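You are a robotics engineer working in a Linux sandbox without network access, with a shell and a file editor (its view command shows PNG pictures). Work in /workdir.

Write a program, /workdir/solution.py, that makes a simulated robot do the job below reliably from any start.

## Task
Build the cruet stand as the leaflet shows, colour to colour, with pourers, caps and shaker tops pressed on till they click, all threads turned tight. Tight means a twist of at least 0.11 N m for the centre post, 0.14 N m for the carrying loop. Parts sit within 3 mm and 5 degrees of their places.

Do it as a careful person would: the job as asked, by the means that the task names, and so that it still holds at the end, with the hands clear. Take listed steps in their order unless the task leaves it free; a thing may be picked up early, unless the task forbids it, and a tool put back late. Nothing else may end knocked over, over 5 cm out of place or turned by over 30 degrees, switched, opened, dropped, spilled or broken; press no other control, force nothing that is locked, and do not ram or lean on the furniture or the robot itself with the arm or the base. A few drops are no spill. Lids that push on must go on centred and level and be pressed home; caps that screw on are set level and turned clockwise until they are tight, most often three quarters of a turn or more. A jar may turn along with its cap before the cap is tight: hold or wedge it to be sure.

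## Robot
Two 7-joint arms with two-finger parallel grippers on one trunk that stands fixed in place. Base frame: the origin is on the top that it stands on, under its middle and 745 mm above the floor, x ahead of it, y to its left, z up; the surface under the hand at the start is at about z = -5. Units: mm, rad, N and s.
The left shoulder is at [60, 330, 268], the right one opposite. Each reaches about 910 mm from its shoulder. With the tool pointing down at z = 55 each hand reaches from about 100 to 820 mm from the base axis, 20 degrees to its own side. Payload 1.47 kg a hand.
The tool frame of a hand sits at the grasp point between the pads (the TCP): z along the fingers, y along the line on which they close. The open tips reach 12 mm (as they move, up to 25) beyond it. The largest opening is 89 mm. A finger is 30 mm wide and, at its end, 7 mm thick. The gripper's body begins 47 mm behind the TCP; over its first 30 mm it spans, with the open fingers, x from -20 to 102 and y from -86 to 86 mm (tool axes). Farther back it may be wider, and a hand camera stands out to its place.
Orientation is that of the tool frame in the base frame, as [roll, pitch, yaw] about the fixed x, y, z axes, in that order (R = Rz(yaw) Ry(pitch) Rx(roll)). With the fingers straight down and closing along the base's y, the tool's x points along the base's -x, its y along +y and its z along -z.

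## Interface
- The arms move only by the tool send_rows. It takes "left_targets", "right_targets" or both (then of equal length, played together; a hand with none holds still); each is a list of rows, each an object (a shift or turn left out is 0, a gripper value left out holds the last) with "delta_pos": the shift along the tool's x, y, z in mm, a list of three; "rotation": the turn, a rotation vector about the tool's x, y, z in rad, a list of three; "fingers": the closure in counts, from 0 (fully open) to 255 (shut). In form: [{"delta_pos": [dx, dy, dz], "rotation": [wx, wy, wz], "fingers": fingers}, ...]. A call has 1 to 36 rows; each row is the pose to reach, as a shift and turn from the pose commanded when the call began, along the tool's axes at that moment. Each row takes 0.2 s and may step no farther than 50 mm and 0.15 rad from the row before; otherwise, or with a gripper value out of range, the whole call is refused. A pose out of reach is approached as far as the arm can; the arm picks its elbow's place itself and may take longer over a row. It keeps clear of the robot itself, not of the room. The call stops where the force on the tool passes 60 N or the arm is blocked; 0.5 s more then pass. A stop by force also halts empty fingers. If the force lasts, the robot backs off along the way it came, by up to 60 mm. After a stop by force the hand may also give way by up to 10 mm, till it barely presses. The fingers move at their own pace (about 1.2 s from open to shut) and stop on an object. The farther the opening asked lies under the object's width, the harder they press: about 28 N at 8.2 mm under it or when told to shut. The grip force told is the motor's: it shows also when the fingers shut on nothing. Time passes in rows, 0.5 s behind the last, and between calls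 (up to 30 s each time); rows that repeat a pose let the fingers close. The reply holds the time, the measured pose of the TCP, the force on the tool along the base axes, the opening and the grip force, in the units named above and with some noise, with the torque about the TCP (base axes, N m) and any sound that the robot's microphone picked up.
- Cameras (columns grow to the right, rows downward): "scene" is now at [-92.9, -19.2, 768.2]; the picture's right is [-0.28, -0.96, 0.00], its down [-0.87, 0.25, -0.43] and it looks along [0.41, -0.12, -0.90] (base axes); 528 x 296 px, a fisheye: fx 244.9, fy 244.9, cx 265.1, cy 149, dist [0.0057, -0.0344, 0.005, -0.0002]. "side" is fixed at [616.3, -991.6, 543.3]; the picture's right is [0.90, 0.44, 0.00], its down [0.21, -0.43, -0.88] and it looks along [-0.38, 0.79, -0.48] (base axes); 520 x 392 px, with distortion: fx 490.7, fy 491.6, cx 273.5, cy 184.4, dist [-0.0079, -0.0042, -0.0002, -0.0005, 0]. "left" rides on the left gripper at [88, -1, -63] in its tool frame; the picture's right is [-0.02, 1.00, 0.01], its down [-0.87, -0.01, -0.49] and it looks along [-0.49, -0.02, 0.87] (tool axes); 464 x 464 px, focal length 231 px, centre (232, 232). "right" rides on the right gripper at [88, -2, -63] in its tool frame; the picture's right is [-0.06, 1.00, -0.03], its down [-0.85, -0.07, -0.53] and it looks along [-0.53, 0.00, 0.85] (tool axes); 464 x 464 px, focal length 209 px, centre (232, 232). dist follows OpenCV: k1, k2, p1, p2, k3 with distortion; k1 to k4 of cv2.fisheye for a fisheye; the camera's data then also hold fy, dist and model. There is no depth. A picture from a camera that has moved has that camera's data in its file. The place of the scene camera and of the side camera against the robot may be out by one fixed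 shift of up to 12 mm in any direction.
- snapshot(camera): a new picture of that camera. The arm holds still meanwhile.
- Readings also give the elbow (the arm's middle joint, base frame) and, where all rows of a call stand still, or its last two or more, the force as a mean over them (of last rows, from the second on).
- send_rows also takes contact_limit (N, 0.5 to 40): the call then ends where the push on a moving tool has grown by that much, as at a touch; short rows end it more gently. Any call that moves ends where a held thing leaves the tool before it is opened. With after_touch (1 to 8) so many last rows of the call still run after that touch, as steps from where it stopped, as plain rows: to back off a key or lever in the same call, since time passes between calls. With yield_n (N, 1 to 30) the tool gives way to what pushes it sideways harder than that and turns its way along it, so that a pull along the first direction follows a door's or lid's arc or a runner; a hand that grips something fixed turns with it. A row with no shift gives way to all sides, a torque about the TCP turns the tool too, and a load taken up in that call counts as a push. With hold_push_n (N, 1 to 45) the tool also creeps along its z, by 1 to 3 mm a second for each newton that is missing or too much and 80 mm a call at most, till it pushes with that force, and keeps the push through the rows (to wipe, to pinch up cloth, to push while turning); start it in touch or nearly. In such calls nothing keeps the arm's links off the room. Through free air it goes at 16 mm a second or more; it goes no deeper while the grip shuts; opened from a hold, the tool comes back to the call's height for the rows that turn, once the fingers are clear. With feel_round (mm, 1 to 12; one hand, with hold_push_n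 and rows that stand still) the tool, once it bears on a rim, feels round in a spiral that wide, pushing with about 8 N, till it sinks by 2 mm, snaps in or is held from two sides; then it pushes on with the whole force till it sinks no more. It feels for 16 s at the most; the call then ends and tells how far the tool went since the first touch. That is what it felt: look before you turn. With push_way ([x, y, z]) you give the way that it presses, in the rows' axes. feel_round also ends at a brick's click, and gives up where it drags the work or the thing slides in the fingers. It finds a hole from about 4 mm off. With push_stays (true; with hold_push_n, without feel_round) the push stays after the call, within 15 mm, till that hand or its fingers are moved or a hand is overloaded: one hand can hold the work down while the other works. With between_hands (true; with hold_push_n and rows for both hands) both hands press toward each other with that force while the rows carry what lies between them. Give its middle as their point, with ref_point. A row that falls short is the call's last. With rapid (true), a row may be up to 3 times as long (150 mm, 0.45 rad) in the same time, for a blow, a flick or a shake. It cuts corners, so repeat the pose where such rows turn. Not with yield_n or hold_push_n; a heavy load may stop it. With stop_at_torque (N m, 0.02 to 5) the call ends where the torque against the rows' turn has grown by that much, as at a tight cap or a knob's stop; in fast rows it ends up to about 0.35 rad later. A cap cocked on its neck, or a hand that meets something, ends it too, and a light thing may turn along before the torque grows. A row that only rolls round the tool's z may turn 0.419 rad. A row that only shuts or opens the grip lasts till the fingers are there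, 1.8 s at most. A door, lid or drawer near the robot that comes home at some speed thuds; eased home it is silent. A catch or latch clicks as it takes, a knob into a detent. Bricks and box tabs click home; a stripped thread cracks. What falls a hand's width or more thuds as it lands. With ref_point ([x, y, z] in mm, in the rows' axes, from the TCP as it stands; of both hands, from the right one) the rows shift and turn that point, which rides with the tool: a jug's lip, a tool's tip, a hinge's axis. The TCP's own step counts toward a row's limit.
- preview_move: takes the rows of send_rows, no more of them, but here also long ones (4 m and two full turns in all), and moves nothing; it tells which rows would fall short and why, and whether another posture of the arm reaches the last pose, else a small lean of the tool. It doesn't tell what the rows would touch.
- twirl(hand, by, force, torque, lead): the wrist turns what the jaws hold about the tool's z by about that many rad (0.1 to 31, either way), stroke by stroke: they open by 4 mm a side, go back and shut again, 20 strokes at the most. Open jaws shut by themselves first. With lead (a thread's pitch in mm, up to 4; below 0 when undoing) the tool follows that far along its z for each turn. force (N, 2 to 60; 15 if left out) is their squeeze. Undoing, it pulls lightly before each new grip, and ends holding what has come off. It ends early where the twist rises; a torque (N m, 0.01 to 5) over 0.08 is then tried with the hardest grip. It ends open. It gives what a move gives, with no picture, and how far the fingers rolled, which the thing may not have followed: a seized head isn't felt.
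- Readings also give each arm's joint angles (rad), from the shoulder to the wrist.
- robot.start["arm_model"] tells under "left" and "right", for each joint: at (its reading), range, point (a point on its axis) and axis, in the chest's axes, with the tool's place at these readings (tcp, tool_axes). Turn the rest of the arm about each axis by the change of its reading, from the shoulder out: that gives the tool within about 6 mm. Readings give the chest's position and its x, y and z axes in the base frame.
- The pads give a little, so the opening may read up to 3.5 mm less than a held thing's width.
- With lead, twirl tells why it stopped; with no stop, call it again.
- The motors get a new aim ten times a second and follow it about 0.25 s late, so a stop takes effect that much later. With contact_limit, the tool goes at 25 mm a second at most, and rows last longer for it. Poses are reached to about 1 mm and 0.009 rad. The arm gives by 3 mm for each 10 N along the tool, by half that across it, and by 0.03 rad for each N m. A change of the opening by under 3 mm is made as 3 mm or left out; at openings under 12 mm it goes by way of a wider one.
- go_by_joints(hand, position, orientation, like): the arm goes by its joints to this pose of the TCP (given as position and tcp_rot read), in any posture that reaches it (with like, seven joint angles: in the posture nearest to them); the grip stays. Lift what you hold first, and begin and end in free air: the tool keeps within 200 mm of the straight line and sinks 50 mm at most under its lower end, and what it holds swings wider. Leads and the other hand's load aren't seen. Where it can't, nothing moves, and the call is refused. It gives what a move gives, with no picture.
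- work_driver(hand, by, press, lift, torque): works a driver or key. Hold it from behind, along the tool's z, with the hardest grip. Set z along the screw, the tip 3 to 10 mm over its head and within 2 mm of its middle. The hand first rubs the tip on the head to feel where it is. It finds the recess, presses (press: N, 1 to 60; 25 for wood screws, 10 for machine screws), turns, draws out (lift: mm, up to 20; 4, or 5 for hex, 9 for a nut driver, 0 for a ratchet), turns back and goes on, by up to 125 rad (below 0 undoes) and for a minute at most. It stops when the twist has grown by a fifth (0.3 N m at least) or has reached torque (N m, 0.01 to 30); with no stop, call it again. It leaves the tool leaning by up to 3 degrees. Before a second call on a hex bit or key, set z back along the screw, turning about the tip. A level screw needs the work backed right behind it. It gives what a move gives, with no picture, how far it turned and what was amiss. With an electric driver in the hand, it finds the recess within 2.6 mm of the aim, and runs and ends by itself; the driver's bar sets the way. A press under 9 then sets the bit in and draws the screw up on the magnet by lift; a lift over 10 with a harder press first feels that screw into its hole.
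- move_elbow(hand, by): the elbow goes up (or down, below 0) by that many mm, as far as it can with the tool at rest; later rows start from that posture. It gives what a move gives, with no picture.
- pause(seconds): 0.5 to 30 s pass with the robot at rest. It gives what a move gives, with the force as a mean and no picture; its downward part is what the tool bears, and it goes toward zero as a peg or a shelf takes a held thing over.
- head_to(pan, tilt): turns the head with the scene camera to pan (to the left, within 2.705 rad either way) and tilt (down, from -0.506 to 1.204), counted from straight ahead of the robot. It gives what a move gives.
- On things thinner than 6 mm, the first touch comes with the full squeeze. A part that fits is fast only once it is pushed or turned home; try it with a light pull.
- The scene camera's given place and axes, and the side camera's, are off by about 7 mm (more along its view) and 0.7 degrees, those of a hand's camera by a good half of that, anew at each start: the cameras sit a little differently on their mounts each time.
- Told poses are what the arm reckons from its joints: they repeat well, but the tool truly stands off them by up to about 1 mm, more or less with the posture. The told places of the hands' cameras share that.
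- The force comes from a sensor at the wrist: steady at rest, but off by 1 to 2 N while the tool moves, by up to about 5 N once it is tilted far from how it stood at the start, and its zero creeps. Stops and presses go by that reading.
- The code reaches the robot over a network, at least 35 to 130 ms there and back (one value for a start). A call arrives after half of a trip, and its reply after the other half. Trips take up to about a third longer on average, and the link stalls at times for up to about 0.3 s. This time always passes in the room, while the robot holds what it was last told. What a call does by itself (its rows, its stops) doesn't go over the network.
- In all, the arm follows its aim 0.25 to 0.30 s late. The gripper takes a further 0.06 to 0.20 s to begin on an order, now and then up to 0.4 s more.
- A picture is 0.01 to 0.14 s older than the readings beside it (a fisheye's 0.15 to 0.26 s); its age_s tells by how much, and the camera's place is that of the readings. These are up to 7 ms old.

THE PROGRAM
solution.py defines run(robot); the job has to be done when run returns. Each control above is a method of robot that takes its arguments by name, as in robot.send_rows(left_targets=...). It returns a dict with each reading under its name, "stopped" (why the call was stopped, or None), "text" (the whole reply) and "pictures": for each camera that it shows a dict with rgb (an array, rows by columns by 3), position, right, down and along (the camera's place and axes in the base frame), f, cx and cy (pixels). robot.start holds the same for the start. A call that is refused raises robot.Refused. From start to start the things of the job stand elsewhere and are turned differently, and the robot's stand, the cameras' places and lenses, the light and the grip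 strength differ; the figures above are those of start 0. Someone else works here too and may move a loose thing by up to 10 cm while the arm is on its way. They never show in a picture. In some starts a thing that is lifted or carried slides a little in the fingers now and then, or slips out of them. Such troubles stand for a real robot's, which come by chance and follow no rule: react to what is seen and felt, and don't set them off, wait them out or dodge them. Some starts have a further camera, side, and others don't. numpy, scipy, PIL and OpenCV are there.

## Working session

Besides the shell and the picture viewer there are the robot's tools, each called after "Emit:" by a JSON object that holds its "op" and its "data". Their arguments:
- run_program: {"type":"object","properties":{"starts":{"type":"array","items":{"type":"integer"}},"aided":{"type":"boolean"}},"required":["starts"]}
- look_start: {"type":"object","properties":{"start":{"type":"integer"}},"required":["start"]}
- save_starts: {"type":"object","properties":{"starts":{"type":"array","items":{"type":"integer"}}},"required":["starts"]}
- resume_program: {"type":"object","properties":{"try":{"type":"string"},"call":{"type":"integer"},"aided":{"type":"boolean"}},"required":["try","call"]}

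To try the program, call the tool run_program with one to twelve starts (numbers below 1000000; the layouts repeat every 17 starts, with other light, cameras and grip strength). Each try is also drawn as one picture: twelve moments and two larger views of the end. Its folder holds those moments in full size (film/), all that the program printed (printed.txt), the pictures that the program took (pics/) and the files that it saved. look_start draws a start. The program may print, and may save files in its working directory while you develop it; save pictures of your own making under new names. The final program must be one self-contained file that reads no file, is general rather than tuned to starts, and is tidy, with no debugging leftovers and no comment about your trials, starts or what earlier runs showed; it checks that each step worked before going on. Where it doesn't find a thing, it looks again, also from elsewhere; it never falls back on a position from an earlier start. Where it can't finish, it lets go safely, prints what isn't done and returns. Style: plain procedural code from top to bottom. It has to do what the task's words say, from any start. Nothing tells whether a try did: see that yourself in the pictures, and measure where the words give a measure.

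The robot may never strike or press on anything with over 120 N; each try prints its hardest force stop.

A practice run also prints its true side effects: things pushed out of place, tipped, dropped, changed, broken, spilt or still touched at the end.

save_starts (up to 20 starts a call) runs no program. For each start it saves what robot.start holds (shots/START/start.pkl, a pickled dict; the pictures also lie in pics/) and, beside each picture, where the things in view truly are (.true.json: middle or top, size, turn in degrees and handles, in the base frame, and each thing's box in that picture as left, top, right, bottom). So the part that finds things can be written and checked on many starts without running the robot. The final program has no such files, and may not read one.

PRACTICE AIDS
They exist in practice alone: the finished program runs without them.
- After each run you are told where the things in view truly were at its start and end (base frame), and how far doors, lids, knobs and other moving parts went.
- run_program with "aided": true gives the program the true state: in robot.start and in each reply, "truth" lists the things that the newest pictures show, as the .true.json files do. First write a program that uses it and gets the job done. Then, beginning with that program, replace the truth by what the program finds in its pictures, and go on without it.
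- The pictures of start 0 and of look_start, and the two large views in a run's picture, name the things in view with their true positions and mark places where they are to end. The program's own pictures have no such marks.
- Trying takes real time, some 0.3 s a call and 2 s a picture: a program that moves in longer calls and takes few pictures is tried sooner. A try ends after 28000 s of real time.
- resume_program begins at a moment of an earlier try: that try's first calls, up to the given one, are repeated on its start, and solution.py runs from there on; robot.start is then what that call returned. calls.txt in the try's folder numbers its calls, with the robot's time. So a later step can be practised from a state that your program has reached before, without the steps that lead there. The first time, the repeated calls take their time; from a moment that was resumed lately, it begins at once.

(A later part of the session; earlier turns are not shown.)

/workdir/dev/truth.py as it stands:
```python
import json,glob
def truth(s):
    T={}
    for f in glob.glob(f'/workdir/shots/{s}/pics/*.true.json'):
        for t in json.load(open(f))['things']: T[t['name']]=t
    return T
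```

```bash
cd /workdir && cat dev/p5_parts.py
```

```text
# ---------------------------------------------------------------- the parts

# The wells, counterclockwise round the base. The first lies 30 degrees left of the board's x.
COLOURS = ('blue', 'black', 'orange', 'green', 'yellow', 'red')
CRUETS, SHAKERS = ('black', 'blue', 'red', 'yellow'), ('green', 'orange')
WELLS = {colour: 60 * heading(np.radians(30 + 60 * k)) for k, colour in enumerate(COLOURS)}
LYING, OVER = np.pi / 2, np.pi

# Each kind stands on z = 0 of its own frame. middle: the height of the point that it is sought by;
# rests: its tilt, and that point's height over the ground, in the ways that it can rest;
# paint: the radius and the heights at which it shows its colour; period: the turn after which it looks the same.
KINDS = dict(
    plate=dict(shape=[tube(6.5, 14, 12)] + [tube(21.5, 25.5, 3.5, at=at) for at in WELLS.values()],
               radius=85.5, height=12, middle=6, rests=[(0, 14), (0, 7)], period=np.pi / 3, bulk=[(85.5, 0, 4), (14, 4, 12)]),
    cruet=dict(shape=[solid([(0, 0), (19.7, 0), (19.7, 74), (10.5, 88), (10.5, 102), (7.5, 102), (7.5, 88), (0, 88)])],
               radius=20, height=102, middle=70, rests=[(0, 70), (LYING, 20)], paint=(20, 40, 58),
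               bulk=[(20, 0, 77), (15.5, 77, 85), (10.5, 85, 102)]),
    shaker=dict(shape=[solid([(0, 0), (20, 0), (20, 67), (17.5, 70), (17.5, 78), (13.5, 78), (13.5, 68), (0, 68)])],
                radius=20, height=78, middle=65, rests=[(0, 65), (LYING, 20)], paint=(20, 38, 57)),
    top=dict(shape=[solid([(0, 9), (18, 9), (18, 0), (21.3, 0), (21.3, 11), (18.5, 13), (0, 13)])],
             radius=21.3, height=13, middle=6.5, rests=[(0, 6.5)], paint=(12, 13, 13)),
    loop=dict(shape=[tube(0, 12.5, 17), solid([(17 + 3 * np.cos(a), 3 + 3 * np.sin(a)) for a in np.arange(8) * np.pi / 4],
                                             at=(-3, 0, 36.5), axis=(1, 0, 0))],
              radius=20, height=57, middle=17, rests=[(1.815, 12), (0, 17)], period=np.pi, bulk=[(12.5, 0, 20), (20, 20, 57)]),
    post=dict(shape=[solid([(0, 0), (13.5, 0), (13.5, 4), (9, 4), (9, 33), (6, 33), (6, 133), (3, 133), (3, 143), (0, 143)])],
              radius=13.5, height=143, middle=30, rests=[(0, 30), (1.63, 11.7)], bulk=[(13.5, 0, 4), (9, 4, 33), (6, 33, 143)]),
    sleeve=dict(shape=[tube(6.7, 11.5, 89)], radius=11.5, height=89, middle=80, rests=[(0, 80), (LYING, 11.5)]),
    pourer=dict(shape=[solid([(0, 0), (6, 0), (7, 2), (7, 10), (12.3, 10), (12.3, 20), (3.7, 20), (3.7, 31), (2.3, 39), (0, 39)])],
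                radius=12.3, height=39, middle=15, rests=[(LYING, 12.3), (0, 15)], paint=(10, 14, 16),
                bulk=[(7, 0, 10), (12.3, 10, 20), (4, 20, 39)]),
    cap=dict(shape=[solid([(0, 19), (4.5, 19), (4.5, 0), (9.5, 0), (9.5, 21), (7.5, 23), (0, 23)])],
             radius=9.5, height=23, middle=11.5, rests=[(LYING, 9.5), (0, 11.5), (OVER, 11.5)], paint=(8, 8, 15)))

PARTS = ['post', 'plate', 'sleeve', 'loop'] + [f'{colour} {kind}' for kind, colours in (
    ('cruet', CRUETS), ('shaker', SHAKERS), ('pourer', CRUETS), ('cap', CRUETS), ('top', SHAKERS)) for colour in colours]


def kind_of(name):
    return name.split()[-1]


def colour_of(name):
    return name.split()[0]


def middle_of(name):
    part = W['parts'][name]
    return part['p'] + KINDS[kind_of(name)]['middle'] * part['R'][:, 2]


def part_blocks(name):
    part, kind = W['parts'][name], KINDS[kind_of(name)]
    return [block(part['p'] + (low + high) / 2 * part['R'][:, 2], [0, 0, (high - low) / 2], radius, part['R'])
            for radius, low, high in kind.get('bulk', [(kind['radius'], 0, kind['height'])])]


def part_balls(name):
    """Balls round a part, in its own frame."""
    kind = KINDS[kind_of(name)]
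    if name == 'plate':
        return np.array([[*(r * heading(a) + 4 * UP), 12] for r in (40, 76) for a in np.arange(0, 6.2, 17 / r)])
    return np.array([[0, 0, z, kind['radius'] + 2] for z in np.linspace(6, kind['height'] - 6, int(kind['height'] / 12))])


# ---------------------------------------------------------------- the board

BOARD_TOP, BOARD_THICKNESS = -16.6, 8.0


def on_board(X):
    """Points given in the board's frame, whose origin is the base's middle at the height of the wells' rims."""
    p, R = W['board']
    return np.asarray(X, float) @ R.T + p


def board_block(low, high, radius=0.0):
    low, high = np.array(low, float), np.array(high, float)
    return block(on_board((low + high) / 2 + BOARD_TOP * UP), (high - low) / 2, radius, W['board'][1])


def ground(X):
    """The points of the board or of the table under X."""
    top = W['board'][0][2] + BOARD_TOP
    X = X * [1, 1, 0] + top * UP
    return X - BOARD_THICKNESS * UP * (block_distance(board_block([-132, -451, -8], [234, 451, 0]), X) > 0.5)[..., None]


def grid(middle, half_x, half_y, step):
    x, y = (np.arange(-(half // step), half // step + 1) * step for half in (half_x, half_y))
    return np.stack(np.meshgrid(x, y, 0.0, indexing='ij'), -1)[:, :, 0] + middle


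# ---------------------------------------------------------------- finding parts in pictures

@lru_cache(maxsize=None)
def sketch(kind, toward):
    """Some points of a kind's outline as seen from a direction, and second ones a little along its edges."""
    X, T, outer = outline(KINDS[kind]['shape'], KINDS[kind]['middle'] * UP + 280 * unit(toward))
    order = np.r_[np.arange(len(X)), np.flatnonzero(outer)]
    pick = order[np.linspace(0, len(order) - 1, 40 if kind in ('cap', 'pourer', 'top') else 70).astype(int)]
    return np.stack([X[pick], X[pick] + 0.3 * T[pick]])


def match(kind, middles, R, views):
    """How well a kind's outline lies on the views' edges, for many places of its middle."""
    total, weight = np.zeros(len(middles)), np.full(len(middles), 0.1)
    for view in views:
        toward = (camera(view)[0] - middles) @ R
        worth = sample(view['clear'], project(view, middles)) * np.minimum(250 ** 2 / (toward ** 2).sum(1), 2)
        near = worth > 0.25
        if not near.any():
            continue
        toward, spin = unit(toward[near]), 1.0
        if 'period' not in KINDS[kind]:
            spin = np.exp(1j * bearing(toward.T))[:, None, None]
            toward = np.c_[np.hypot(toward[:, 0], toward[:, 1]), 0 * toward[:, 1], toward[:, 2]]
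        steps = np.round(toward * (4 if 'period' in KINDS[kind] else 16))
        _, first, which = np.unique(steps @ [1, 40, 1600], return_index=True, return_inverse=True)
        X = np.stack([sketch(kind, tuple(steps[i])) for i in first])[which]
        flat = (X[..., 0] + 1j * X[..., 1]) * spin
        X = np.stack([flat.real, flat.imag, X[..., 2] - KINDS[kind]['middle']], -1)
        pixels = project(view, (X.reshape(-1, 3) @ R.T).reshape(X.shape) + middles[near, None, None])
        dx, dy = np.moveaxis(pixels[:, 1] - pixels[:, 0], -1, 0)
        (cosine, sine), clear = np.moveaxis(sample(view['edges'], pixels[:, 0]), -1, 0), sample(view['clear'], pixels[:, 0])
        total[near] -= worth[near] * (clear * (cosine * (dx * dx - dy * dy) + sine * 2 * dx * dy) / (dx * dx + dy * dy + 1e-12)).mean(1)
        weight[near] += worth[near] * clear.mean(1)
    return total / weight


def promise(name, X, views):
    """How much the views suggest a part's middle at each point, by colour or by a wealth of edges."""
    total, weight = 0, 0.3
    for view in views:
        pixels = project(view, X)
        worth = sample(view['clear'], pixels) * np.minimum(400 ** 2 / ((X - camera(view)[0]) ** 2).sum(1), 3)
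        if kind_of(name) in ('cap', 'pourer', 'top'):
            cue = cv2.GaussianBlur(likeness(view['albedo'], colour_of(name)), (0, 0), 2.5) * np.sqrt(view['corners'] + 0.01)
        elif kind_of(name) in ('cruet', 'shaker'):
            cue = cv2.GaussianBlur(np.minimum(view['albedo'].min(2), 0.8), (0, 0), 4)
        else:
            cue = view['corners']
        total, weight = total + worth * np.sqrt(sample(cue, pixels).clip(0)), weight + worth
    return total / weight


def tint(kind, p, R, views):
    """The colour of a part in a pose, with 1 for white."""
    radius, low, high = KINDS[kind]['paint']
    total, weight = np.full(3, 1e-4), 1e-4
    for view in views:
        toward = camera(view)[0] - p - high * R[:, 2]
        side = unit(toward) - (unit(toward) @ R[:, 2]) * R[:, 2]
        ring = p + radius * np.array([turn(R[:, 2], a) @ unit(side) for a in np.linspace(-0.9, 0.9, 7)])
        pixels = project(view, ring + np.linspace(low, high, 7)[:, None, None] * R[:, 2])
        worth, colours = 1e5 * sample(view['clear'], pixels).min() / (toward @ toward), sample(view['albedo'], pixels)
        if kind in ('cruet', 'shaker'):
            # A label is judged against the white body under it, and by its darker parts, which bear no print.
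            below = project(view, ring + 24 * R[:, 2])
            colours = (colours / (sample(view['albedo'], below) + 0.01)).reshape(-1, 3)
            colours = colours[np.argsort(colours.min(1))[:25]]
            worth *= (side @ side) ** 2 * sample(view['clear'], below).min()
        total, weight = total + worth * np.median(colours.reshape(-1, 3), 0), weight + worth
    return total / weight


def merit(name, p, R, views):
    """How well the views show a part in a pose, by its outline and its colour."""
    kind = kind_of(name)
    score = match(kind, p[None] + KINDS[kind]['middle'] * R[:, 2], R, views)[0]
    if 'paint' in KINDS[kind]:
        score *= 0.4 + 0.6 * min(1, 2 * likeness(tint(kind, p, R, views), colour_of(name)))
    return score


def search(name, places, views, count=3):
    """The poses in which a part matches best, resting over any of the places: (merit, p, R), best first."""
    kind, info, found = kind_of(name), KINDS[kind_of(name)], []
    for tilt, height in info['rests']:
        middles = ground(places) + height * UP
        if len(middles) > 400:
            middles = middles[np.argsort(-promise(name, middles, views))[:250 if kind in ('cap', 'pourer', 'top') else 1500]]
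        period = 2 * np.pi if np.sin(tilt) > 0.3 else info.get('period', 0.01)
        step = 8 / max(info['radius'], info['middle'], info['height'] - info['middle'], 24)
        for yaw in np.linspace(0, period, int(period / step) + 1, endpoint=False):
            R = turn(UP, yaw) @ turn([0, 1, 0], tilt)
            scores = match(kind, middles, R, views)
            found += [(scores[i], middles[i], R) for i in np.argsort(-scores)[:200]]
    best = []
    for score, middle, R in sorted(found, key=lambda f: -f[0]):
        if len(best) < count and all(np.linalg.norm(middle - m) > 18 for m, _ in best):
            best.append((middle, R))
    poses = [(middle - info['middle'] * R[:, 2], R) for middle, R in best]
    return sorted(((merit(name, p, R, views), p, R) for p, R in poses), key=lambda f: -f[0])


def block_balls(b):
    """Points whose hull is a block."""
    ring = np.array([heading(a) for a in np.arange(0.2, 6.28, 0.39)])
    X = np.vstack([np.sign(ring) * b['half'] + b['radius'] * ring + z * UP for z in (-b['half'][2], b['half'][2])])
    return np.c_[X @ b['axes'].T + b['middle'], np.full(len(X), 2.0)]


def without(views, blocks):
    """Copies of the views in which the blocks are masked out."""
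    views = [dict(view, clear=view['clear'].copy()) for view in views]
    for view in views:
        for b in blocks:
            cover(view, view['clear'], block_balls(b))
    return views
```

```bash
cd /workdir && cat dev/p6_survey.py
```

```text
# ---------------------------------------------------------------- what stands around

def ground_blocks():
    """The table and the board, with the board's nests, pegs and strips."""
    blocks = [board_block([-900, -900, -100], [900, 900, -BOARD_THICKNESS]), board_block([-132, -451, -20], [234, 451, 0]),
              board_block([62, 289, 0], [218, 301, 8]), board_block([115, 199, 0], [165, 211, 8])]
    blocks += [board_block([x, y, 0], [x, y, 9], 13) for x, y in ((-75, 255), (-75, 190), (-70, -270), (-70, -335))]
    return blocks + [board_block([x, y, 0], [x, y, 15], 5) for x, y in ((55, -145), (140, 265))]


def standing_blocks(but=()):
    """All that stands on the table or beside it, but for some parts."""
    held = [grip['name'] for grip in W['held'].values()]
    parts = [b for name in W['parts'] if name not in but and name not in held for b in part_blocks(name)]
    return robot_blocks() + W['fixtures'] + [block(W['base'][0] - 10 * UP, [0, 0, 10], 92)] + parts


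def obstacles(but=()):
    if 'board' not in W:
        return robot_blocks() + [block([400, 0, 0], [600, 900, 170])]
    walls = [board_block([-1500, 750, -800], [1500, 900, 1500]), block([-500, 0, 0], [120, 2000, 1500])]
    return ground_blocks() + standing_blocks(but) + walls + W['unseen']


def held_balls(hand):
    if hand not in W['held']:
        return np.zeros((0, 4))
    grip = W['held'][hand]
    balls = part_balls(grip['name'])
    return np.c_[balls[:, :3] @ grip['R'].T + grip['p'], balls[:, 3]]


# ---------------------------------------------------------------- looking

CAMERA_AT, CAMERA_RAY = np.array([88.0, 0, -63]), np.array([-np.sin(0.35), 0, np.cos(0.35)])


def nearer_hand(X):
    return 'left' if X[1] > 0 else 'right'


def look(hand, target, distance, wish, but=()):
    """A view of a point from about a distance, or None. wish(way to the camera, tool axes) rates the poses."""
    if not park(other_hand(hand)):
        return None
    R = np.array([tool_axes(yaw, tilt) for tilt in (-0.55, -0.35, -0.15, 0.1, 0.35, 0.7, 0.95, 1.15)
                  for yaw in np.arange(12) * np.pi / 6] * 3)
    farther = np.repeat([1, 1.25, 1.6], len(R) // 3)
    way = -R @ CAMERA_RAY
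    p = target + distance * farther[:, None] * way - R @ CAMERA_AT
    blocks = obstacles()
    gap = tool_gaps(p, R, np.vstack([hand_balls(opening(hand)), held_balls(hand)]), blocks).min(1)
    sight = gaps(target + way[:, None] * np.linspace(25, distance, 14)[:, None], np.zeros(14), standing_blocks(but)).min(1)
    cost = wish(way, R) + 5 * (farther - 1) + 0.3 * np.clip(12 - sight, 0, 16) + np.where(gap > 18, 0, np.inf)
    for some in np.array_split(np.argsort(cost)[:np.isfinite(cost).sum()], [30, 100]):
        if len(some):
            q, strain = find_postures(hand, p[some, None], R[some, None], blocks)
            total = cost[some] + strain + 0.4 * np.abs(q - joints(hand)).max(1)
            for k in np.argsort(total)[:3]:
                if np.isfinite(total[k]) and travel(hand, q[k]):
                    return snap(hand)
    return None


def look_round(hand, target, distance, count, but=(), slant=0.6, views=()):
    """Adds views of a point, each from a new direction, slant off the vertical."""
    views = list(views)
    for _ in range(count):
        had = [unit(camera(view)[0] - target) for view in views]
        view = look(hand, target, distance, lambda way, R: 8 * (np.arccos(way[:, 2].clip(0, 1)) - slant) ** 2
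                    + sum(12 * np.maximum(way @ other - 0.6, 0) for other in had), but)
        views += [view] if view else []
    return views


# ---------------------------------------------------------------- the survey

RIMS = [tube(0, 25.4, 0.6, at=at - 0.6 * UP) for colour, at in WELLS.items() if colour != 'black']


def blend(X, views, cue):
    """The mean over the views of a cue (a function of a view's pixels) at each point."""
    total, weight = 0, 0.3
    for view in views:
        pixels = project(view, X)
        clear = sample(view['clear'], pixels)
        total, weight = total + clear * cue(sample(view['rgb'], pixels) / (2 * np.median(view['rgb'][::8, ::8]))), weight + clear
    return total / weight


def find_base(views):
    """The base's rough pose, from the colours of its wells: (score, p, R)."""
    X, best = grid([380, 0, 18], 400, 600, 4), (0, None, None)
    maps = {colour: blend(X, views, lambda rgb: likeness(rgb, colour)) for colour in HUES}
    spots = {colour: cv2.GaussianBlur(m, (0, 0), 3) - cv2.GaussianBlur(m, (0, 0), 9) for colour, m in maps.items()}
    for yaw in np.arange(0, 6.28, 0.08):
        R = turn(UP, yaw)
        score = sum(np.sqrt(np.roll(spots[c], -np.round(R @ WELLS[c] / 4)[:2].astype(int), (0, 1)).clip(0)) for c in HUES)
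        if score.max() > best[0]:
            best = (score.max(), X.reshape(-1, 3)[score.argmax()], R)
    return best


def calibrate():
    """Finds the base, and from many views of it how each camera sits on its hand. Gives those views."""
    views, score = [], 0
    if not all([park(hand) for hand in HANDS + HANDS][2:]):
        return []
    for roll in (None, 1.0, -1.0):
        for hand in HANDS if score < 2.4 else ():
            if roll is None or travel(hand, np.r_[W['park'][hand][:6], roll]):
                views.append(snap(hand))
        score, p, R = find_base(views)
    log('base', score, p)  # DEV
    if score < 1.8:
        return []
    W['board'] = W['base'] = fit(RIMS, p, R, views, [20, 20, 3, 1e-4, 1e-4, 0.3], 0.1, 1, (5, 4, 3, 2))[:2]
    W['unseen'] = [board_block([-250, -700, 0], [400, 700, 150]), board_block([340, -350, 0], [600, 350, 240])]
    for hand in HANDS:
        ahead = bearing(p - W['arm'][hand]['point'][0])
        for yaw, tilt, distance in ((2.1, -0.35, 250), (0.5, -0.35, 250), (0.3, 0.95, 330), (-1.0, 0.35, 270), (-2.1, -0.35, 250)):
            wanted = tool_axes(ahead + yaw, tilt)
            view = look(hand, W['base'][0], distance, lambda way, R: 6 * (3 - (R * wanted).sum((1, 2))))
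            views += [view] if view else []
    p, R, share = fit(RIMS, *W['base'], views, [20, 20, 10, 1e-4, 1e-4, 0.3], 0.1, 1, (9, 7, 5, 3, 2, 1.5, 1.5))
    log('calibrated', p, np.degrees(bearing(R[:, 0])), share, *[W['mount'][h] * [1, 1, 1, 200, 200, 200] for h in HANDS])  # DEV
    W['board'] = W['base'] = (p, R)
    return views if share > 0.3 else []


def find_fixtures(views):
    """The leaflet, which leans back behind the board, and any other large pale thing on the table."""
    slope = turn([0, 1, 0], -np.radians(50))
    sheet = on_board(grid([70, 0, 0], 60, 480, 4) @ slope.T + [253, 0, BOARD_TOP - BOARD_THICKNESS])
    pale = blend(sheet, views, lambda rgb: rgb.min(-1) / (rgb.max(-1) + 0.01) * np.minimum(rgb.min(-1), 0.6)).mean(0)
    y = 4 * np.convolve(pale, np.ones(105), 'same').argmax() - 480
    middle = slope @ [150, 0, -35] + [253, y, BOARD_TOP - BOARD_THICKNESS]
    W['fixtures'] = [block(on_board(middle), [152, 214, 38], 0, W['board'][1] @ slope), board_block([380, y - 214, -8], [470, y + 214, 130])]
    places = grid([50, -30, BOARD_TOP + 10], 330, 650, 8)
    pale = blend(on_board(places), without(views, standing_blocks()), lambda rgb: (rgb[..., 0] > 0.62) & (rgb[..., 1] > 0.62))
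    pale = (cv2.blur(np.float32(pale), (7, 7)) > 0.75) & (ground(on_board(places))[..., 2] < W['board'][0][2] + BOARD_TOP - 1)
    count, labels = cv2.connectedComponents(pale.astype(np.uint8))
    for X in (places[labels == label] for label in range(1, count)):
        if len(X) > 25:
            W['fixtures'].append(board_block([*X.min(0)[:2], -8], [*X.max(0)[:2], 35], 18))
            log('pale', X.min(0), X.max(0))  # DEV
    log('leaflet', y)  # DEV


def free_places(places, but=()):
    places = places.reshape(-1, 3)
    for b in standing_blocks(but):
        places = places[block_distance(b, ground(places) + 10 * UP) > 4]
    return places


def find_parts(names, places, views):
    """Looks for parts over the places; what is found hides no false match for the next."""
    for kind in ('plate', 'shaker', 'cruet', 'top', 'cap', 'pourer', 'loop', 'post', 'sleeve'):
        for name in (name for name in names if kind_of(name) == kind):
            found = search(name, free_places(places), without(views, standing_blocks()), 6 if kind in ('cruet', 'shaker') else 3)
            score, p, R = found[0]
            log('found', name, score, p, R[:, 2], [round(f[0], 2) for f in found[1:]])  # DEV
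            if score > 0.1:
                W['parts'][name] = dict(p=p, R=R)


def survey():
    views = calibrate()
    if not views:
        return False
    for x, y in ((150, -220), (170, -450), (-110, -470), (-150, -200), (-150, 200), (-110, 450), (150, 450), (150, 220)):
        target = on_board([x, y, BOARD_TOP])
        for hand in (nearer_hand(target), other_hand(nearer_hand(target))):
            view = look(hand, target, 290, lambda way, R: 20 * (1 - way[:, 2]))
            if view:
                views.append(view)
                break
    W['board'] = W['base'] = fit(RIMS, *W['base'], views, [20, 20, 10, 1e-4, 1e-4, 0.3], 0.1, 1, (2, 1.5, 1.5))[:2]
    log('calibrated', W['base'][0], *[W['mount'][h] * [1, 1, 1, 200, 200, 200] for h in HANDS])  # DEV
    find_fixtures(views)
    find_parts(PARTS, on_board(grid([40, 0, 0], 340, 600, 3.5)), views[2:])
    W['unseen'] = []
    return True
```

```bash
cd /workdir && cat dev/p7_grip.py; cat dev/devres.py; cat dev/e7.py; cat dev/e6.py
```

```text
# ---------------------------------------------------------------- planning a grip

# For each kind: the height at which it is taken, its width there, how far the tips go past that point,
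# and the tool's leans against its axis (degrees; below 0 the camera's side is lowered) with their costs.
SMALL_LEANS = {0: 0, -20: 0, -35: 0.5, -45: 0, -60: 0.7, -75: 2.5, 60: 2, 75: 2.5, 90: 4}
BOTTLE_LEANS = {-20: 0, -30: 0.3, -45: 1, -60: 3, 60: 3, 75: 4}
GRIPS = dict(post=(106, 12, 20, {0: 0, -45: 5, -60: 6}), plate=(2, 29.2, 6.5, {0: 0, -10: 3}),
             sleeve=(72, 23, 14, {0: 0, -20: 0.7, 20: 0.7, -45: 3, -60: 4}),
             loop=(7, 25, 9, {-50: 0.3, -60: 0, -75: 1, -90: 3, 80: 2, 90: 3}),
             cruet=(64, 39.4, 13, BOTTLE_LEANS), shaker=(57, 40, 12, BOTTLE_LEANS),
             pourer=(17, 24.6, 8, SMALL_LEANS), cap=(16, 19, 7, SMALL_LEANS), top=(7, 42.6, 6, {-15: 0, -20: 0.5, -27: 2}))


def path_gaps(p, R, width, blocks):
    """The least free space of the fingers and of the rest of the hand on paths (paths x places) of the tool."""
    gap = tool_gaps(p.reshape(-1, 3), np.repeat(R, p.shape[1], 0), hand_balls(width), blocks).reshape(*p.shape[:2], -1).min(1)
    return gap[:, :FINGER_BALLS].min(1), gap[:, FINGER_BALLS:].min(1)


def gap_cost(fingers, body):
    return np.where((fingers > 0.5) & (body > 3), 0.4 * np.maximum(6 - fingers, 0) + 0.2 * np.maximum(15 - body, 0), np.inf)


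def reach_cost(hand, p, R, cost, most):
    """Adds the arm's cost to those of the cheapest paths; gives the postures at their starts, too."""
    q, total = np.zeros((len(p), 7)), np.full(len(p), np.inf)
    some = np.argsort(cost)[:min(most, np.isfinite(cost).sum())]
    if len(some):
        q[some], total[some] = find_postures(hand, p[some], np.repeat(R[some, None], p.shape[1], 1), obstacles())
    return q, total + cost


def ways_to_take(name):
    """Grips that are free to take a part as it rests: paths of the tool (approach, grip, lifted), axes, openings, costs."""
    kind, part = kind_of(name), W['parts'][name]
    height, width, depth, leans = GRIPS[kind]
    frame = part['R']
    if 'period' not in KINDS[kind]:
        frame = turn(UP, bearing(frame[:, 2])) @ turn([0, 1, 0], np.arccos(np.clip(frame[2, 2], -1, 1)))
    rows = []
    for lean, cost in leans.items():
        for spin in np.arange(0, 6.28, KINDS[kind].get('period', np.pi / 12)):
            R = frame @ tool_axes(spin, np.radians(lean))
            # The plate is taken through two neighbouring rings; upright, the hand has the hub on its camera's side.
            point = height * UP + (52 if lean else -52) * (kind == 'plate') * heading(spin)
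            on_pad = [14 * R[2, 0] * R[2, 2] * (kind in ('loop', 'pourer', 'cap', 'top')), 0, tip_reach(width) - depth]
            if R[2, 2] < -0.45 and abs(R[2, 1]) < 0.55:
                rows.append((part['p'] + frame @ point - R @ on_pad, R, cost + 6 * abs(R[2, 1]), lean))
    at, R, cost, lean = (np.array(column * 2) for column in zip(*rows))
    play = np.repeat([12.0, 7.0], len(rows))
    back = max(35, KINDS[kind]['height'] - height + depth + 14)
    p = at[:, None] + np.stack([-back * R[:, :, 2], -12 * R[:, :, 2], 0 * at, 0 * at + 40 * UP], 1)
    for half in (play == 12, play == 7):
        low = half.copy()
        for _ in range(9):
            low[low] = np.minimum(*(path_gaps(p[low, 2:3], R[low], width + extra, ground_blocks())[0] for extra in (0, play[half][0]))) < 1.5
            if not low.any():
                break
            p[low] += UP
        short = (p[half, 2, 2] - at[half, 2]) * -R[half, 2, 2] / depth
        fingers, body = path_gaps(p[half], R[half], width + play[half][0], standing_blocks([name]))
        body = np.minimum(body, path_gaps(p[half], R[half], width + play[half][0], obstacles([name]))[1])
        cost[half] += gap_cost(fingers, body) + np.where(low[half] | (short > 0.65), np.inf, 6 * short ** 2)
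    return p, R, width + play, cost + 1.5 * (play == 7), lean


def ways_to_put(hand, grip, goals, rise):
    """For goals (p, R) of a gripped part: the tool's axes, the postures rise above them, and the costs."""
    R = np.array([goal_R @ grip['R'].T for _, goal_R in goals])
    at = np.array([goal_p for goal_p, _ in goals]) - R @ grip['p']
    p = np.stack([at + rise * UP, at, at - 35 * R[:, :, 2]], 1)
    width = GRIPS[kind_of(grip['name'])][1] + 8
    fingers, body = path_gaps(p, R, width, standing_blocks([grip['name']]))
    fingers_low, body_low = path_gaps(p, R, width, obstacles([grip['name']]))
    return (R, *reach_cost(hand, p, R, gap_cost(np.where(fingers_low > -1, fingers, 0), body_low), 24))


def plan_grip(name, hands, goals, rise):
    """The cheapest way to take a part such that the same hand can set it to one of the goals, or None."""
    part, best = W['parts'][name], None
    p, R, width, cost, lean = ways_to_take(name)
    for hand in hands:
        q, total = reach_cost(hand, p, R, cost + 1.0 * (hand != hands[0]), 48)
        for k in sorted((np.argmin(np.where(lean == value, total, np.inf)) for value in set(lean[np.isfinite(total)])), key=total.item):
            if best is None or total[k] < best['cost']:
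                grip = dict(name=name, p=(part['p'] - p[k, 2]) @ R[k], R=R[k].T @ part['R'])
                whole = total[k] + ways_to_put(hand, grip, goals, rise)[2].min()
                if whole < (best['cost'] if best else np.inf):
                    best = dict(hand=hand, path=p[k], R=R[k], q=q[k], width=width[k], cost=whole)
                    log('grip', name, hand, lean[k], cost[k], total[k], whole, q[k])  # DEV
    return best


def upright_goals(p, period=np.pi / 12, R=np.eye(3)):
    return [(p, R @ turn(UP, yaw)) for yaw in np.arange(0, 6.28, period)]


# ---------------------------------------------------------------- measuring and taking

def fit_part(name, p, R, views):
    """Refines a part's pose. One that stands on a flat foot is kept upright."""
    kind = kind_of(name)
    tilt = 0.004 if abs(R[2, 2]) > 0.99 and kind not in ('plate', 'pourer') else 0.2
    grey = 0.3 if kind in ('cap', 'pourer', 'top') and colour_of(name) != 'black' else 1.0
    return fit(KINDS[kind]['shape'], p, R, views, [8, 8, 0.6 + 20 * tilt, tilt, tilt, 0.3], grey)


def measure(hand, name):
    """Looks at a part from close by and corrects its pose. False if it isn't where it was."""
    kind, middle, axis = kind_of(name), middle_of(name), W['parts'][name]['R'][:, 2]
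    distance = dict(plate=230, post=230, cruet=180, shaker=170, sleeve=160).get(kind, 150)
    if kind == 'cap' and abs(axis[2]) < 0.7:
        views = [look(hand, middle, distance, lambda way, R: 15 * (1 - way @ unit(end * axis + UP)), [name]) for end in (1, -1)]
        views = [view for view in views if view]
    else:
        views = []
    views = look_round(hand, middle, distance, 2 + (kind == 'post') - len(views), [name], views=views)
    score, p, R = search(name, grid(middle, 14, 14, 1.5).reshape(-1, 3), views, 1)[0]
    p, R, share = fit_part(name, p, R, views)
    log('measured', name, score, merit(name, p, R, views), share, p, R[:, 2], p + KINDS[kind]['middle'] * R[:, 2] - middle, [v['n'] for v in views])  # DEV
    W['parts'][name] = dict(p=p, R=R)
    return True


def take(name, goals, rise):
    """Picks a part up so that it can be set to one of the goals. Gives the hand that holds it, or None."""
    first = nearer_hand(middle_of(name))
    plan = plan_grip(name, (first, other_hand(first)), goals, rise)
    hand = plan['hand'] if plan else first
    set_opening(hand, 89)
    if not measure(hand, name):
        return None
    plan = plan_grip(name, (hand, other_hand(hand)), goals, rise)
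    if not plan:
        return None
    hand, part = plan['hand'], W['parts'][name]
    set_opening(hand, plan['width'])
    if not (park(other_hand(hand)) and travel(hand, plan['q'])):
        return None
    snap(hand)
    slide(hand, plan['path'][2], plan['R'], contact_limit=5)
    set_opening(hand, 0)
    p, R = tool_pose(hand)
    W['held'][hand] = dict(name=name, p=(part['p'] - p) @ R, R=R.T @ part['R'])
    centre_grip(hand)
    snap(hand)
    slide(hand, plan['path'][3], step=20)
    return hand


def centre_grip(hand):
    """The pads put a held part's axis midway between them."""
    grip = W['held'][hand]
    log('held', grip['p'], grip['R'][:, 2])  # DEV
    axis = grip['R'][:, 2]
    grip['R'] = Rot.from_rotvec(np.cross(axis, unit(axis * [1, 0, 1]))).as_matrix() @ grip['R']
    grip['p'] = grip['p'] * [1, 0, 1]


def held_pose(hand):
    p, R = tool_pose(hand)
    return p + R @ W['held'][hand]['p'], R @ W['held'][hand]['R']


def bring(hand, goals, rise):
    """Carries the held part to rise above the best of the goals. Gives that goal, or None."""
    _, q, cost = ways_to_put(hand, W['held'][hand], goals, rise)
    for k in np.argsort(cost)[:4]:
        if np.isfinite(cost[k]) and travel(hand, q[k]):
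            return goals[k]
    return None


def move_held(hand, p, R, **options):
    """Moves the held part in a straight line to a pose."""
    grip = W['held'][hand]
    axes = R @ grip['R'].T
    return slide(hand, p - axes @ grip['p'], axes, **options)
def resume(robot, d, n):
    f = open(f'/workdir/runs/{d}/views.pkl', 'rb')
    for i in range(n): m = _pickle.load(f)
    class R0: start = _pickle.load(open('/workdir/shots/%s/start.pkl' % d.split('start')[1].split('_')[0], 'rb'))
    begin(R0); W.update(m['state']); W['robot'] = robot
    if 'left_position' in robot.start: W['reply'] = robot.start
def inhand(hand, extra=()):
    name = W['held'][hand]['name']; v = snap(hand); p, R = held_pose(hand); tp, tR = tool_pose(hand)
    for vs in [[v]] + ([[v] + list(extra)] if extra else []):
        p1, R1, sh = fit(KINDS[kind_of(name)]['shape'], p, R, vs, [2, 2, 2, .05, .05, .05])
        log('inhand', name, (p1 - p) @ tR, np.degrees(np.cross(R[:, 2], R1[:, 2]) @ tR), sh)
def hz(hand): return held_pose(hand)[0] - W['base'][0]
def still(hand, n, **o): return take_reply(hand, W['robot'].send_rows(**{hand + '_targets': [dict(delta_pos=[0, 0, 0])] * n}, **o), None)
def release(hand, p, R, back=60):
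    name = W['held'].pop(hand)['name']; W['parts'][name] = dict(p=p, R=R)
    set_opening(hand, GRIPS[kind_of(name)][1] + 9)
    tp, tR = W['aim'][hand]; slide(hand, tp - back * tR[:, 2], step=20)
def roll(hand, angle, step, lead=1.0, **o):
    n = int(np.ceil(abs(angle) / step)); rows = [dict(rotation=[0, 0, angle * (i + 1) / n], delta_pos=[0, 0, lead * angle * (i + 1) / n / 6.283]) for i in range(n)]
    q0 = joints(hand)[6]; r = take_reply(hand, W['robot'].send_rows(**{hand + '_targets': rows}, **o), None); log('rolled', joints(hand)[6] - q0, 'J7', joints(hand)[6]); return r
def put(name, z, rise, period=np.pi/12, at=np.zeros(3), limit=4):
    B, BR = W['base']; goals = upright_goals(B + BR @ at + z * UP, period, BR)
    hand = take(name, goals, rise)
    p, R = bring(hand, goals, rise)
    inhand(hand)
    move_held(hand, p - 4 * UP, R, step=3, contact_limit=limit); log('touch', held_pose(hand)[0] - p)
    snap(hand)
    return hand, p, R
def feel(hand, p, n=10, w=4):
    still(hand, 3, hold_push_n=n, feel_round=w, push_way=(-W['aim'][hand][1][2]).tolist()); log('felt', held_pose(hand)[0] - p)
def check(hand, name, p, R):
    set_opening(hand, 89)
    vs = look_round(hand, middle_of(name), 170, 2, [name], 0.9)
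    p1, R1, sh = fit(KINDS[kind_of(name)]['shape'], p, R, vs, [5, 5, 5, .1, .1, .1]); log('check', name, p1 - p, np.degrees(Rot.from_matrix(R1 @ R.T).as_rotvec()), sh, [v['n'] for v in vs])
    b = fit(RIMS, *W['base'], vs, [5, 5, 1, 1e-4, 1e-4, .3], 0.1); log('base', b[0] - W['base'][0], np.degrees(bearing(b[1][:, 0])), b[2])
exec(open('/workdir/dev/devres.py').read())
def run(robot):
    resume(robot, '010_start0', 29); hand='right'
    for k in ('post','sleeve','shaker','loop','plate','cruet'): KINDS[k]['rests']=KINDS[k]['rests'][:1]
    log(joints(hand))
    q = joints(hand); q[6] = -2.8; swing_to(hand, q)
    set_opening(hand, 0)
    roll(hand, 5.6, 0.41, 1, stop_at_torque=0.06)
    set_opening(hand, 22); q[6] = -1.5; swing_to(hand, q)
    r = robot.twirl(hand=hand, by=6, force=25, torque=0.16, lead=1); take_reply(hand, r, None); log(joints(hand))
    B = W['base'][0]; p, R = B - 4.6*UP, np.eye(3)
    release(hand, p, R, 70)
    check(hand, 'post', p, R)
    hand, p, R = put('plate', 28.4, 125, np.pi/3)
    if held_pose(hand)[0][2] - p[2] > 5:
        feel(hand, p); move_held(hand, held_pose(hand)[0]*[1,1,0] + (p[2] - 4) * UP, R, step=4, contact_limit=6); log('touch', held_pose(hand)[0] - p)
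    W['held'].pop(hand); W['parts']['plate'] = dict(p=p, R=R); set_opening(hand, 40); slide(hand, W['aim'][hand][0] + 130*UP)
    check(hand, 'plate', p, R)
    hand, p, R = put('sleeve', 40.4, 112)
    if held_pose(hand)[0][2] - p[2] > 5:
        feel(hand, p); move_held(hand, held_pose(hand)[0]*[1,1,0] + (p[2] - 4) * UP, R, step=4, contact_limit=6); log('touch', held_pose(hand)[0] - p)
    release(hand, p, R, 60)
    check(hand, 'sleeve', p, R)
    hand, p, R = put('loop', 129.4, 25, np.pi/12)
    if held_pose(hand)[0][2] - p[2] > 5: feel(hand, p)
    snap(hand)
    release(hand, p, R, 40)
    check(hand, 'loop', p, R)
def run(robot):
    begin(robot)
    for k in ('post','sleeve','shaker','loop','plate','cruet'): KINDS[k]['rests']=KINDS[k]['rests'][:1]
    survey()
    snap('left')
    for hand in HANDS: park(hand)
```

```bash
cd /workdir && cat dev/off.py dev/ov.py dev/lg; ls runs; cat dev/mont.py; ls start0/pics
```

```text
# offline harness: loads the program's parts and replays saved pictures
import pickle, glob, os, sys, time
os.chdir('/workdir/dev')
for _f in ['p1_head.py', 'p2_arm.py'] + sorted(glob.glob('p[3-9]*.py')):
    exec(compile(open(_f).read(), _f, 'exec'))
from truth import truth
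np.set_printoptions(suppress=True, linewidth=220, precision=2)
def log(*a): print(*[round(float(x), 2) if isinstance(x, (float, np.floating)) else x for x in a])
def log_reply(*a): pass
def keep(*a, **k): pass
class Fake:
    def snapshot(self, camera): return {'pictures': {camera: self.pic}}
def boot(s):
    r = Fake(); r.start = pickle.load(open(f'/workdir/shots/{s}/start.pkl', 'rb')); begin(r)
def old_view(f):
    p = pickle.load(open(f, 'rb')); W['robot'].pic = p; rep = dict(W['reply']); W['reply'] = rep
    for h in HANDS:
        if 'q' in p:
            tcp, axes = forward(h, p['q'][h])[:2]
            rep[h + '_joint angles'] = p['q'][h]; rep[h + '_position'] = tcp[0]; rep[h + '_tcp_rot'] = Rot.from_matrix(axes[0]).as_euler('xyz')
    h = p['cam']
    rep[h + '_position'] = p['tcp']; rep[h + '_tcp_rot'] = Rot.from_matrix(p['R']).as_euler('xyz'); rep[h + '_width'] = p.get('width', 88.8)
    return snap(h)
def tile(ims, out, cols):
    ims = list(ims); H = max(i.shape[0] for i in ims); Wd = max(i.shape[1] for i in ims)
    ims = [np.pad(i, ((0, H - i.shape[0]), (0, Wd - i.shape[1]), (0, 0))) for i in ims]
    while len(ims) % cols: ims.append(np.zeros_like(ims[0]))
    cv2.imwrite(out, np.vstack([np.hstack(ims[i:i + cols]) for i in range(0, len(ims), cols)]))
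def u8(im, g=1.0): return np.ascontiguousarray(np.clip(im[..., ::-1] * g, 0, 255).astype(np.uint8))
def overlay(shape, p, R, views, size=240, gain=1.4, margin=1.25):
    ims = []
    for v in views:
        X, T, outer = outline(shape, (camera(v)[0] - p) @ R); px = project(v, X @ R.T + p); c = (px.max(0) + px.min(0)) / 2
        s = size / max(30, np.ptp(px, axis=0).max() * margin)
        M = np.array([[s, 0, size / 2 - c[0] * s], [0, s, size / 2 - c[1] * s]])
        im = cv2.warpAffine(u8(v['rgb'], gain), M, (size, size), flags=cv2.INTER_CUBIC)
        for q, ou in zip(px * s + M[:, 2], outer): cv2.circle(im, tuple(np.round(q * 4).astype(int)), 3, (0, 255, 0) if ou else (255, 0, 255), -1, cv2.LINE_AA, 2)
        ims.append(np.ascontiguousarray(im[::-1, ::-1]))
    return ims
def cal0():
    W['mount']['right']=np.array([-0.84,2.08,1.18,.9,.16,.23])/[1,1,1,200,200,200];W['mount']['left']=np.array([-2.38,2.57,2.52,2.05,-1.01,-1.03])/[1,1,1,200,200,200]
    W['board']=(np.array([285.7,-157.2,19.9]),turn(UP,np.radians(3.5)))
TN={'post':'centre post','plate':'ring plate','sleeve':'wooden sleeve','loop':'carrying loop','black cruet':'soy cruet','blue cruet':'vinegar cruet','red cruet':'chilli cruet','yellow cruet':'sesame cruet','green shaker':'pepper shaker','orange shaker':'spice shaker'}
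def terr(T,name,p,R):
    t=T.get(TN.get(name,name.replace(' cap',' spout cap')))
    return np.nan if t is None else np.linalg.norm((p+KINDS[kind_of(name)]['height']/2*R[:,2]-t['centre'])[:2])
class Run:
    def __init__(self, d):
        self.d = d = d if '/' in d else sorted(glob.glob(f'/workdir/runs/{d}' if '_' in d else f'/workdir/runs/*_start{d}'))[-1]
        self.s = int(d.split('start')[-1].split('_')[0]); self.meta = [None]
        with open(d + '/views.pkl', 'rb') as f:
            while True:
                try: self.meta.append(pickle.load(f))
                except EOFError: break
        pics = sorted(glob.glob(d + '/pics/*_left.png') + glob.glob(d + '/pics/*_right.png'), key=lambda f: int(os.path.basename(f).split('_')[0]))
        self.pics = [None] + pics[-(len(self.meta) - 1):]
        boot(self.s if os.path.exists(f'/workdir/shots/{self.s}/start.pkl') else 0)
    def state(self, n):
        import copy
        W.update(copy.deepcopy(self.meta[n]['state']))
    def view(self, n):
        m = self.meta[n]; keepr = W['reply']; W['reply'] = m['state']['reply']
        W['robot'].pic = dict(m['picture'], rgb=cv2.imread(self.pics[n])[:, :, ::-1]); v = snap(m['hand']); W['reply'] = keepr; v['n'] = n
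        return v
    def views(self, ns): return [self.view(n) for n in ns]
from off import *
# ov.py run cols scale n n n ... : pictures with the outlines of all known parts (state at that snap)
r=Run(sys.argv[1]); cols=int(sys.argv[2]); sc=float(sys.argv[3]); ims=[]
for a in sys.argv[4:]:
    n=int(a.rstrip('x')); r.state(n); v=r.view(n); im=cv2.resize(u8(255*(v['rgb']/255)**0.7),None,fx=sc,fy=sc,interpolation=cv2.INTER_CUBIC)
    things=[(RIMS,*W['base'])] if 'base' in W else []
    held={g['name']:h for h,g in W['held'].items()}
    for name,part in W['parts'].items(): things.append((KINDS[kind_of(name)]['shape'],)+(held_pose(held[name]) if name in held else (part['p'],part['R'])))
    for shape,p,R in things if not a.endswith('x') else []:
        if (p-camera(v)[0])@camera(v)[1][:,2]<20: continue
        X,T,o=outline(shape,(camera(v)[0]-p)@R)
        for q in (project(v,X@R.T+p)+0.5)*sc-0.5:
            if abs(q).max()<3000: cv2.circle(im,tuple(np.round(q*4).astype(int)),1,(0,255,0),-1,cv2.LINE_8,2)
    im=np.ascontiguousarray(im[::-1,::-1]); cv2.putText(im,str(n),(4,14),0,0.5,(0,255,255),1); ims.append(im)
tile(ims,'/tmp/m.png',cols)
#!/bin/bash
# lg [dir]: compact log of the newest (or given) run
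d=${1:-$(ls -dt /workdir/runs/*/ | head -1)}
sed -e 's/np.float64//g' -e 's/; the commanded pose.*got//' -e 's/; the commanded pose is now the measured one//' -e 's/the force on the tool changed by as much as was asked/touch/' -e 's/ (\(left\|right\) hand)//' -e 's/  */ /g' -e 's/\[ /[/g' -e 's/ \]/]/g' -e 's/^\[\([0-9]*\)[^]]*\]/\1/' $d/log.txt
003_start0
005_start0
006_start0
007_start0
007_start17
007_start34
008_start0
008_start1
008_start10
008_start11
008_start12
008_start13
008_start14
008_start15
008_start20
008_start5
008_start7
008_start8
009_start10
010_start0
011_start0
012_start0
import sys, pickle, cv2, numpy as np
# usage: mont.py out cols scale [rot] files...
out, cols, sc = sys.argv[1], int(sys.argv[2]), float(sys.argv[3])
fs = sys.argv[4:]; rot=False; crop=None
if fs[0]=='rot': rot=True; fs=fs[1:]
if fs[0].startswith('crop='): crop=list(map(int,fs[0][5:].split(','))); fs=fs[1:]
ims=[]
for f in fs:
    im = pickle.load(open(f,'rb'))['rgb'][:,:,::-1].copy() if f.endswith('pkl') else cv2.imread(f)
    if crop: im=im[crop[1]:crop[3],crop[0]:crop[2]]
    if rot: im=im[::-1,::-1].copy()
    im=cv2.resize(im,None,fx=sc,fy=sc,interpolation=cv2.INTER_CUBIC)
    cv2.putText(im,f.split('/')[-1][:-4],(4,14),0,0.5,(0,255,255),1)
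    ims.append(im)
H=max(i.shape[0] for i in ims); W=max(i.shape[1] for i in ims)
ims=[np.pad(i,((0,H-i.shape[0]),(0,W-i.shape[1]),(0,0))) for i in ims]
while len(ims)%cols: ims.append(np.zeros_like(ims[0]))
cv2.imwrite(out,np.vstack([np.hstack(ims[i:i+cols]) for i in range(0,len(ims),cols)]))
000_left.json
000_left.png
000_right.json
000_right.png
000_scene.json
000_scene.png
000_side.json
000_side.png
```

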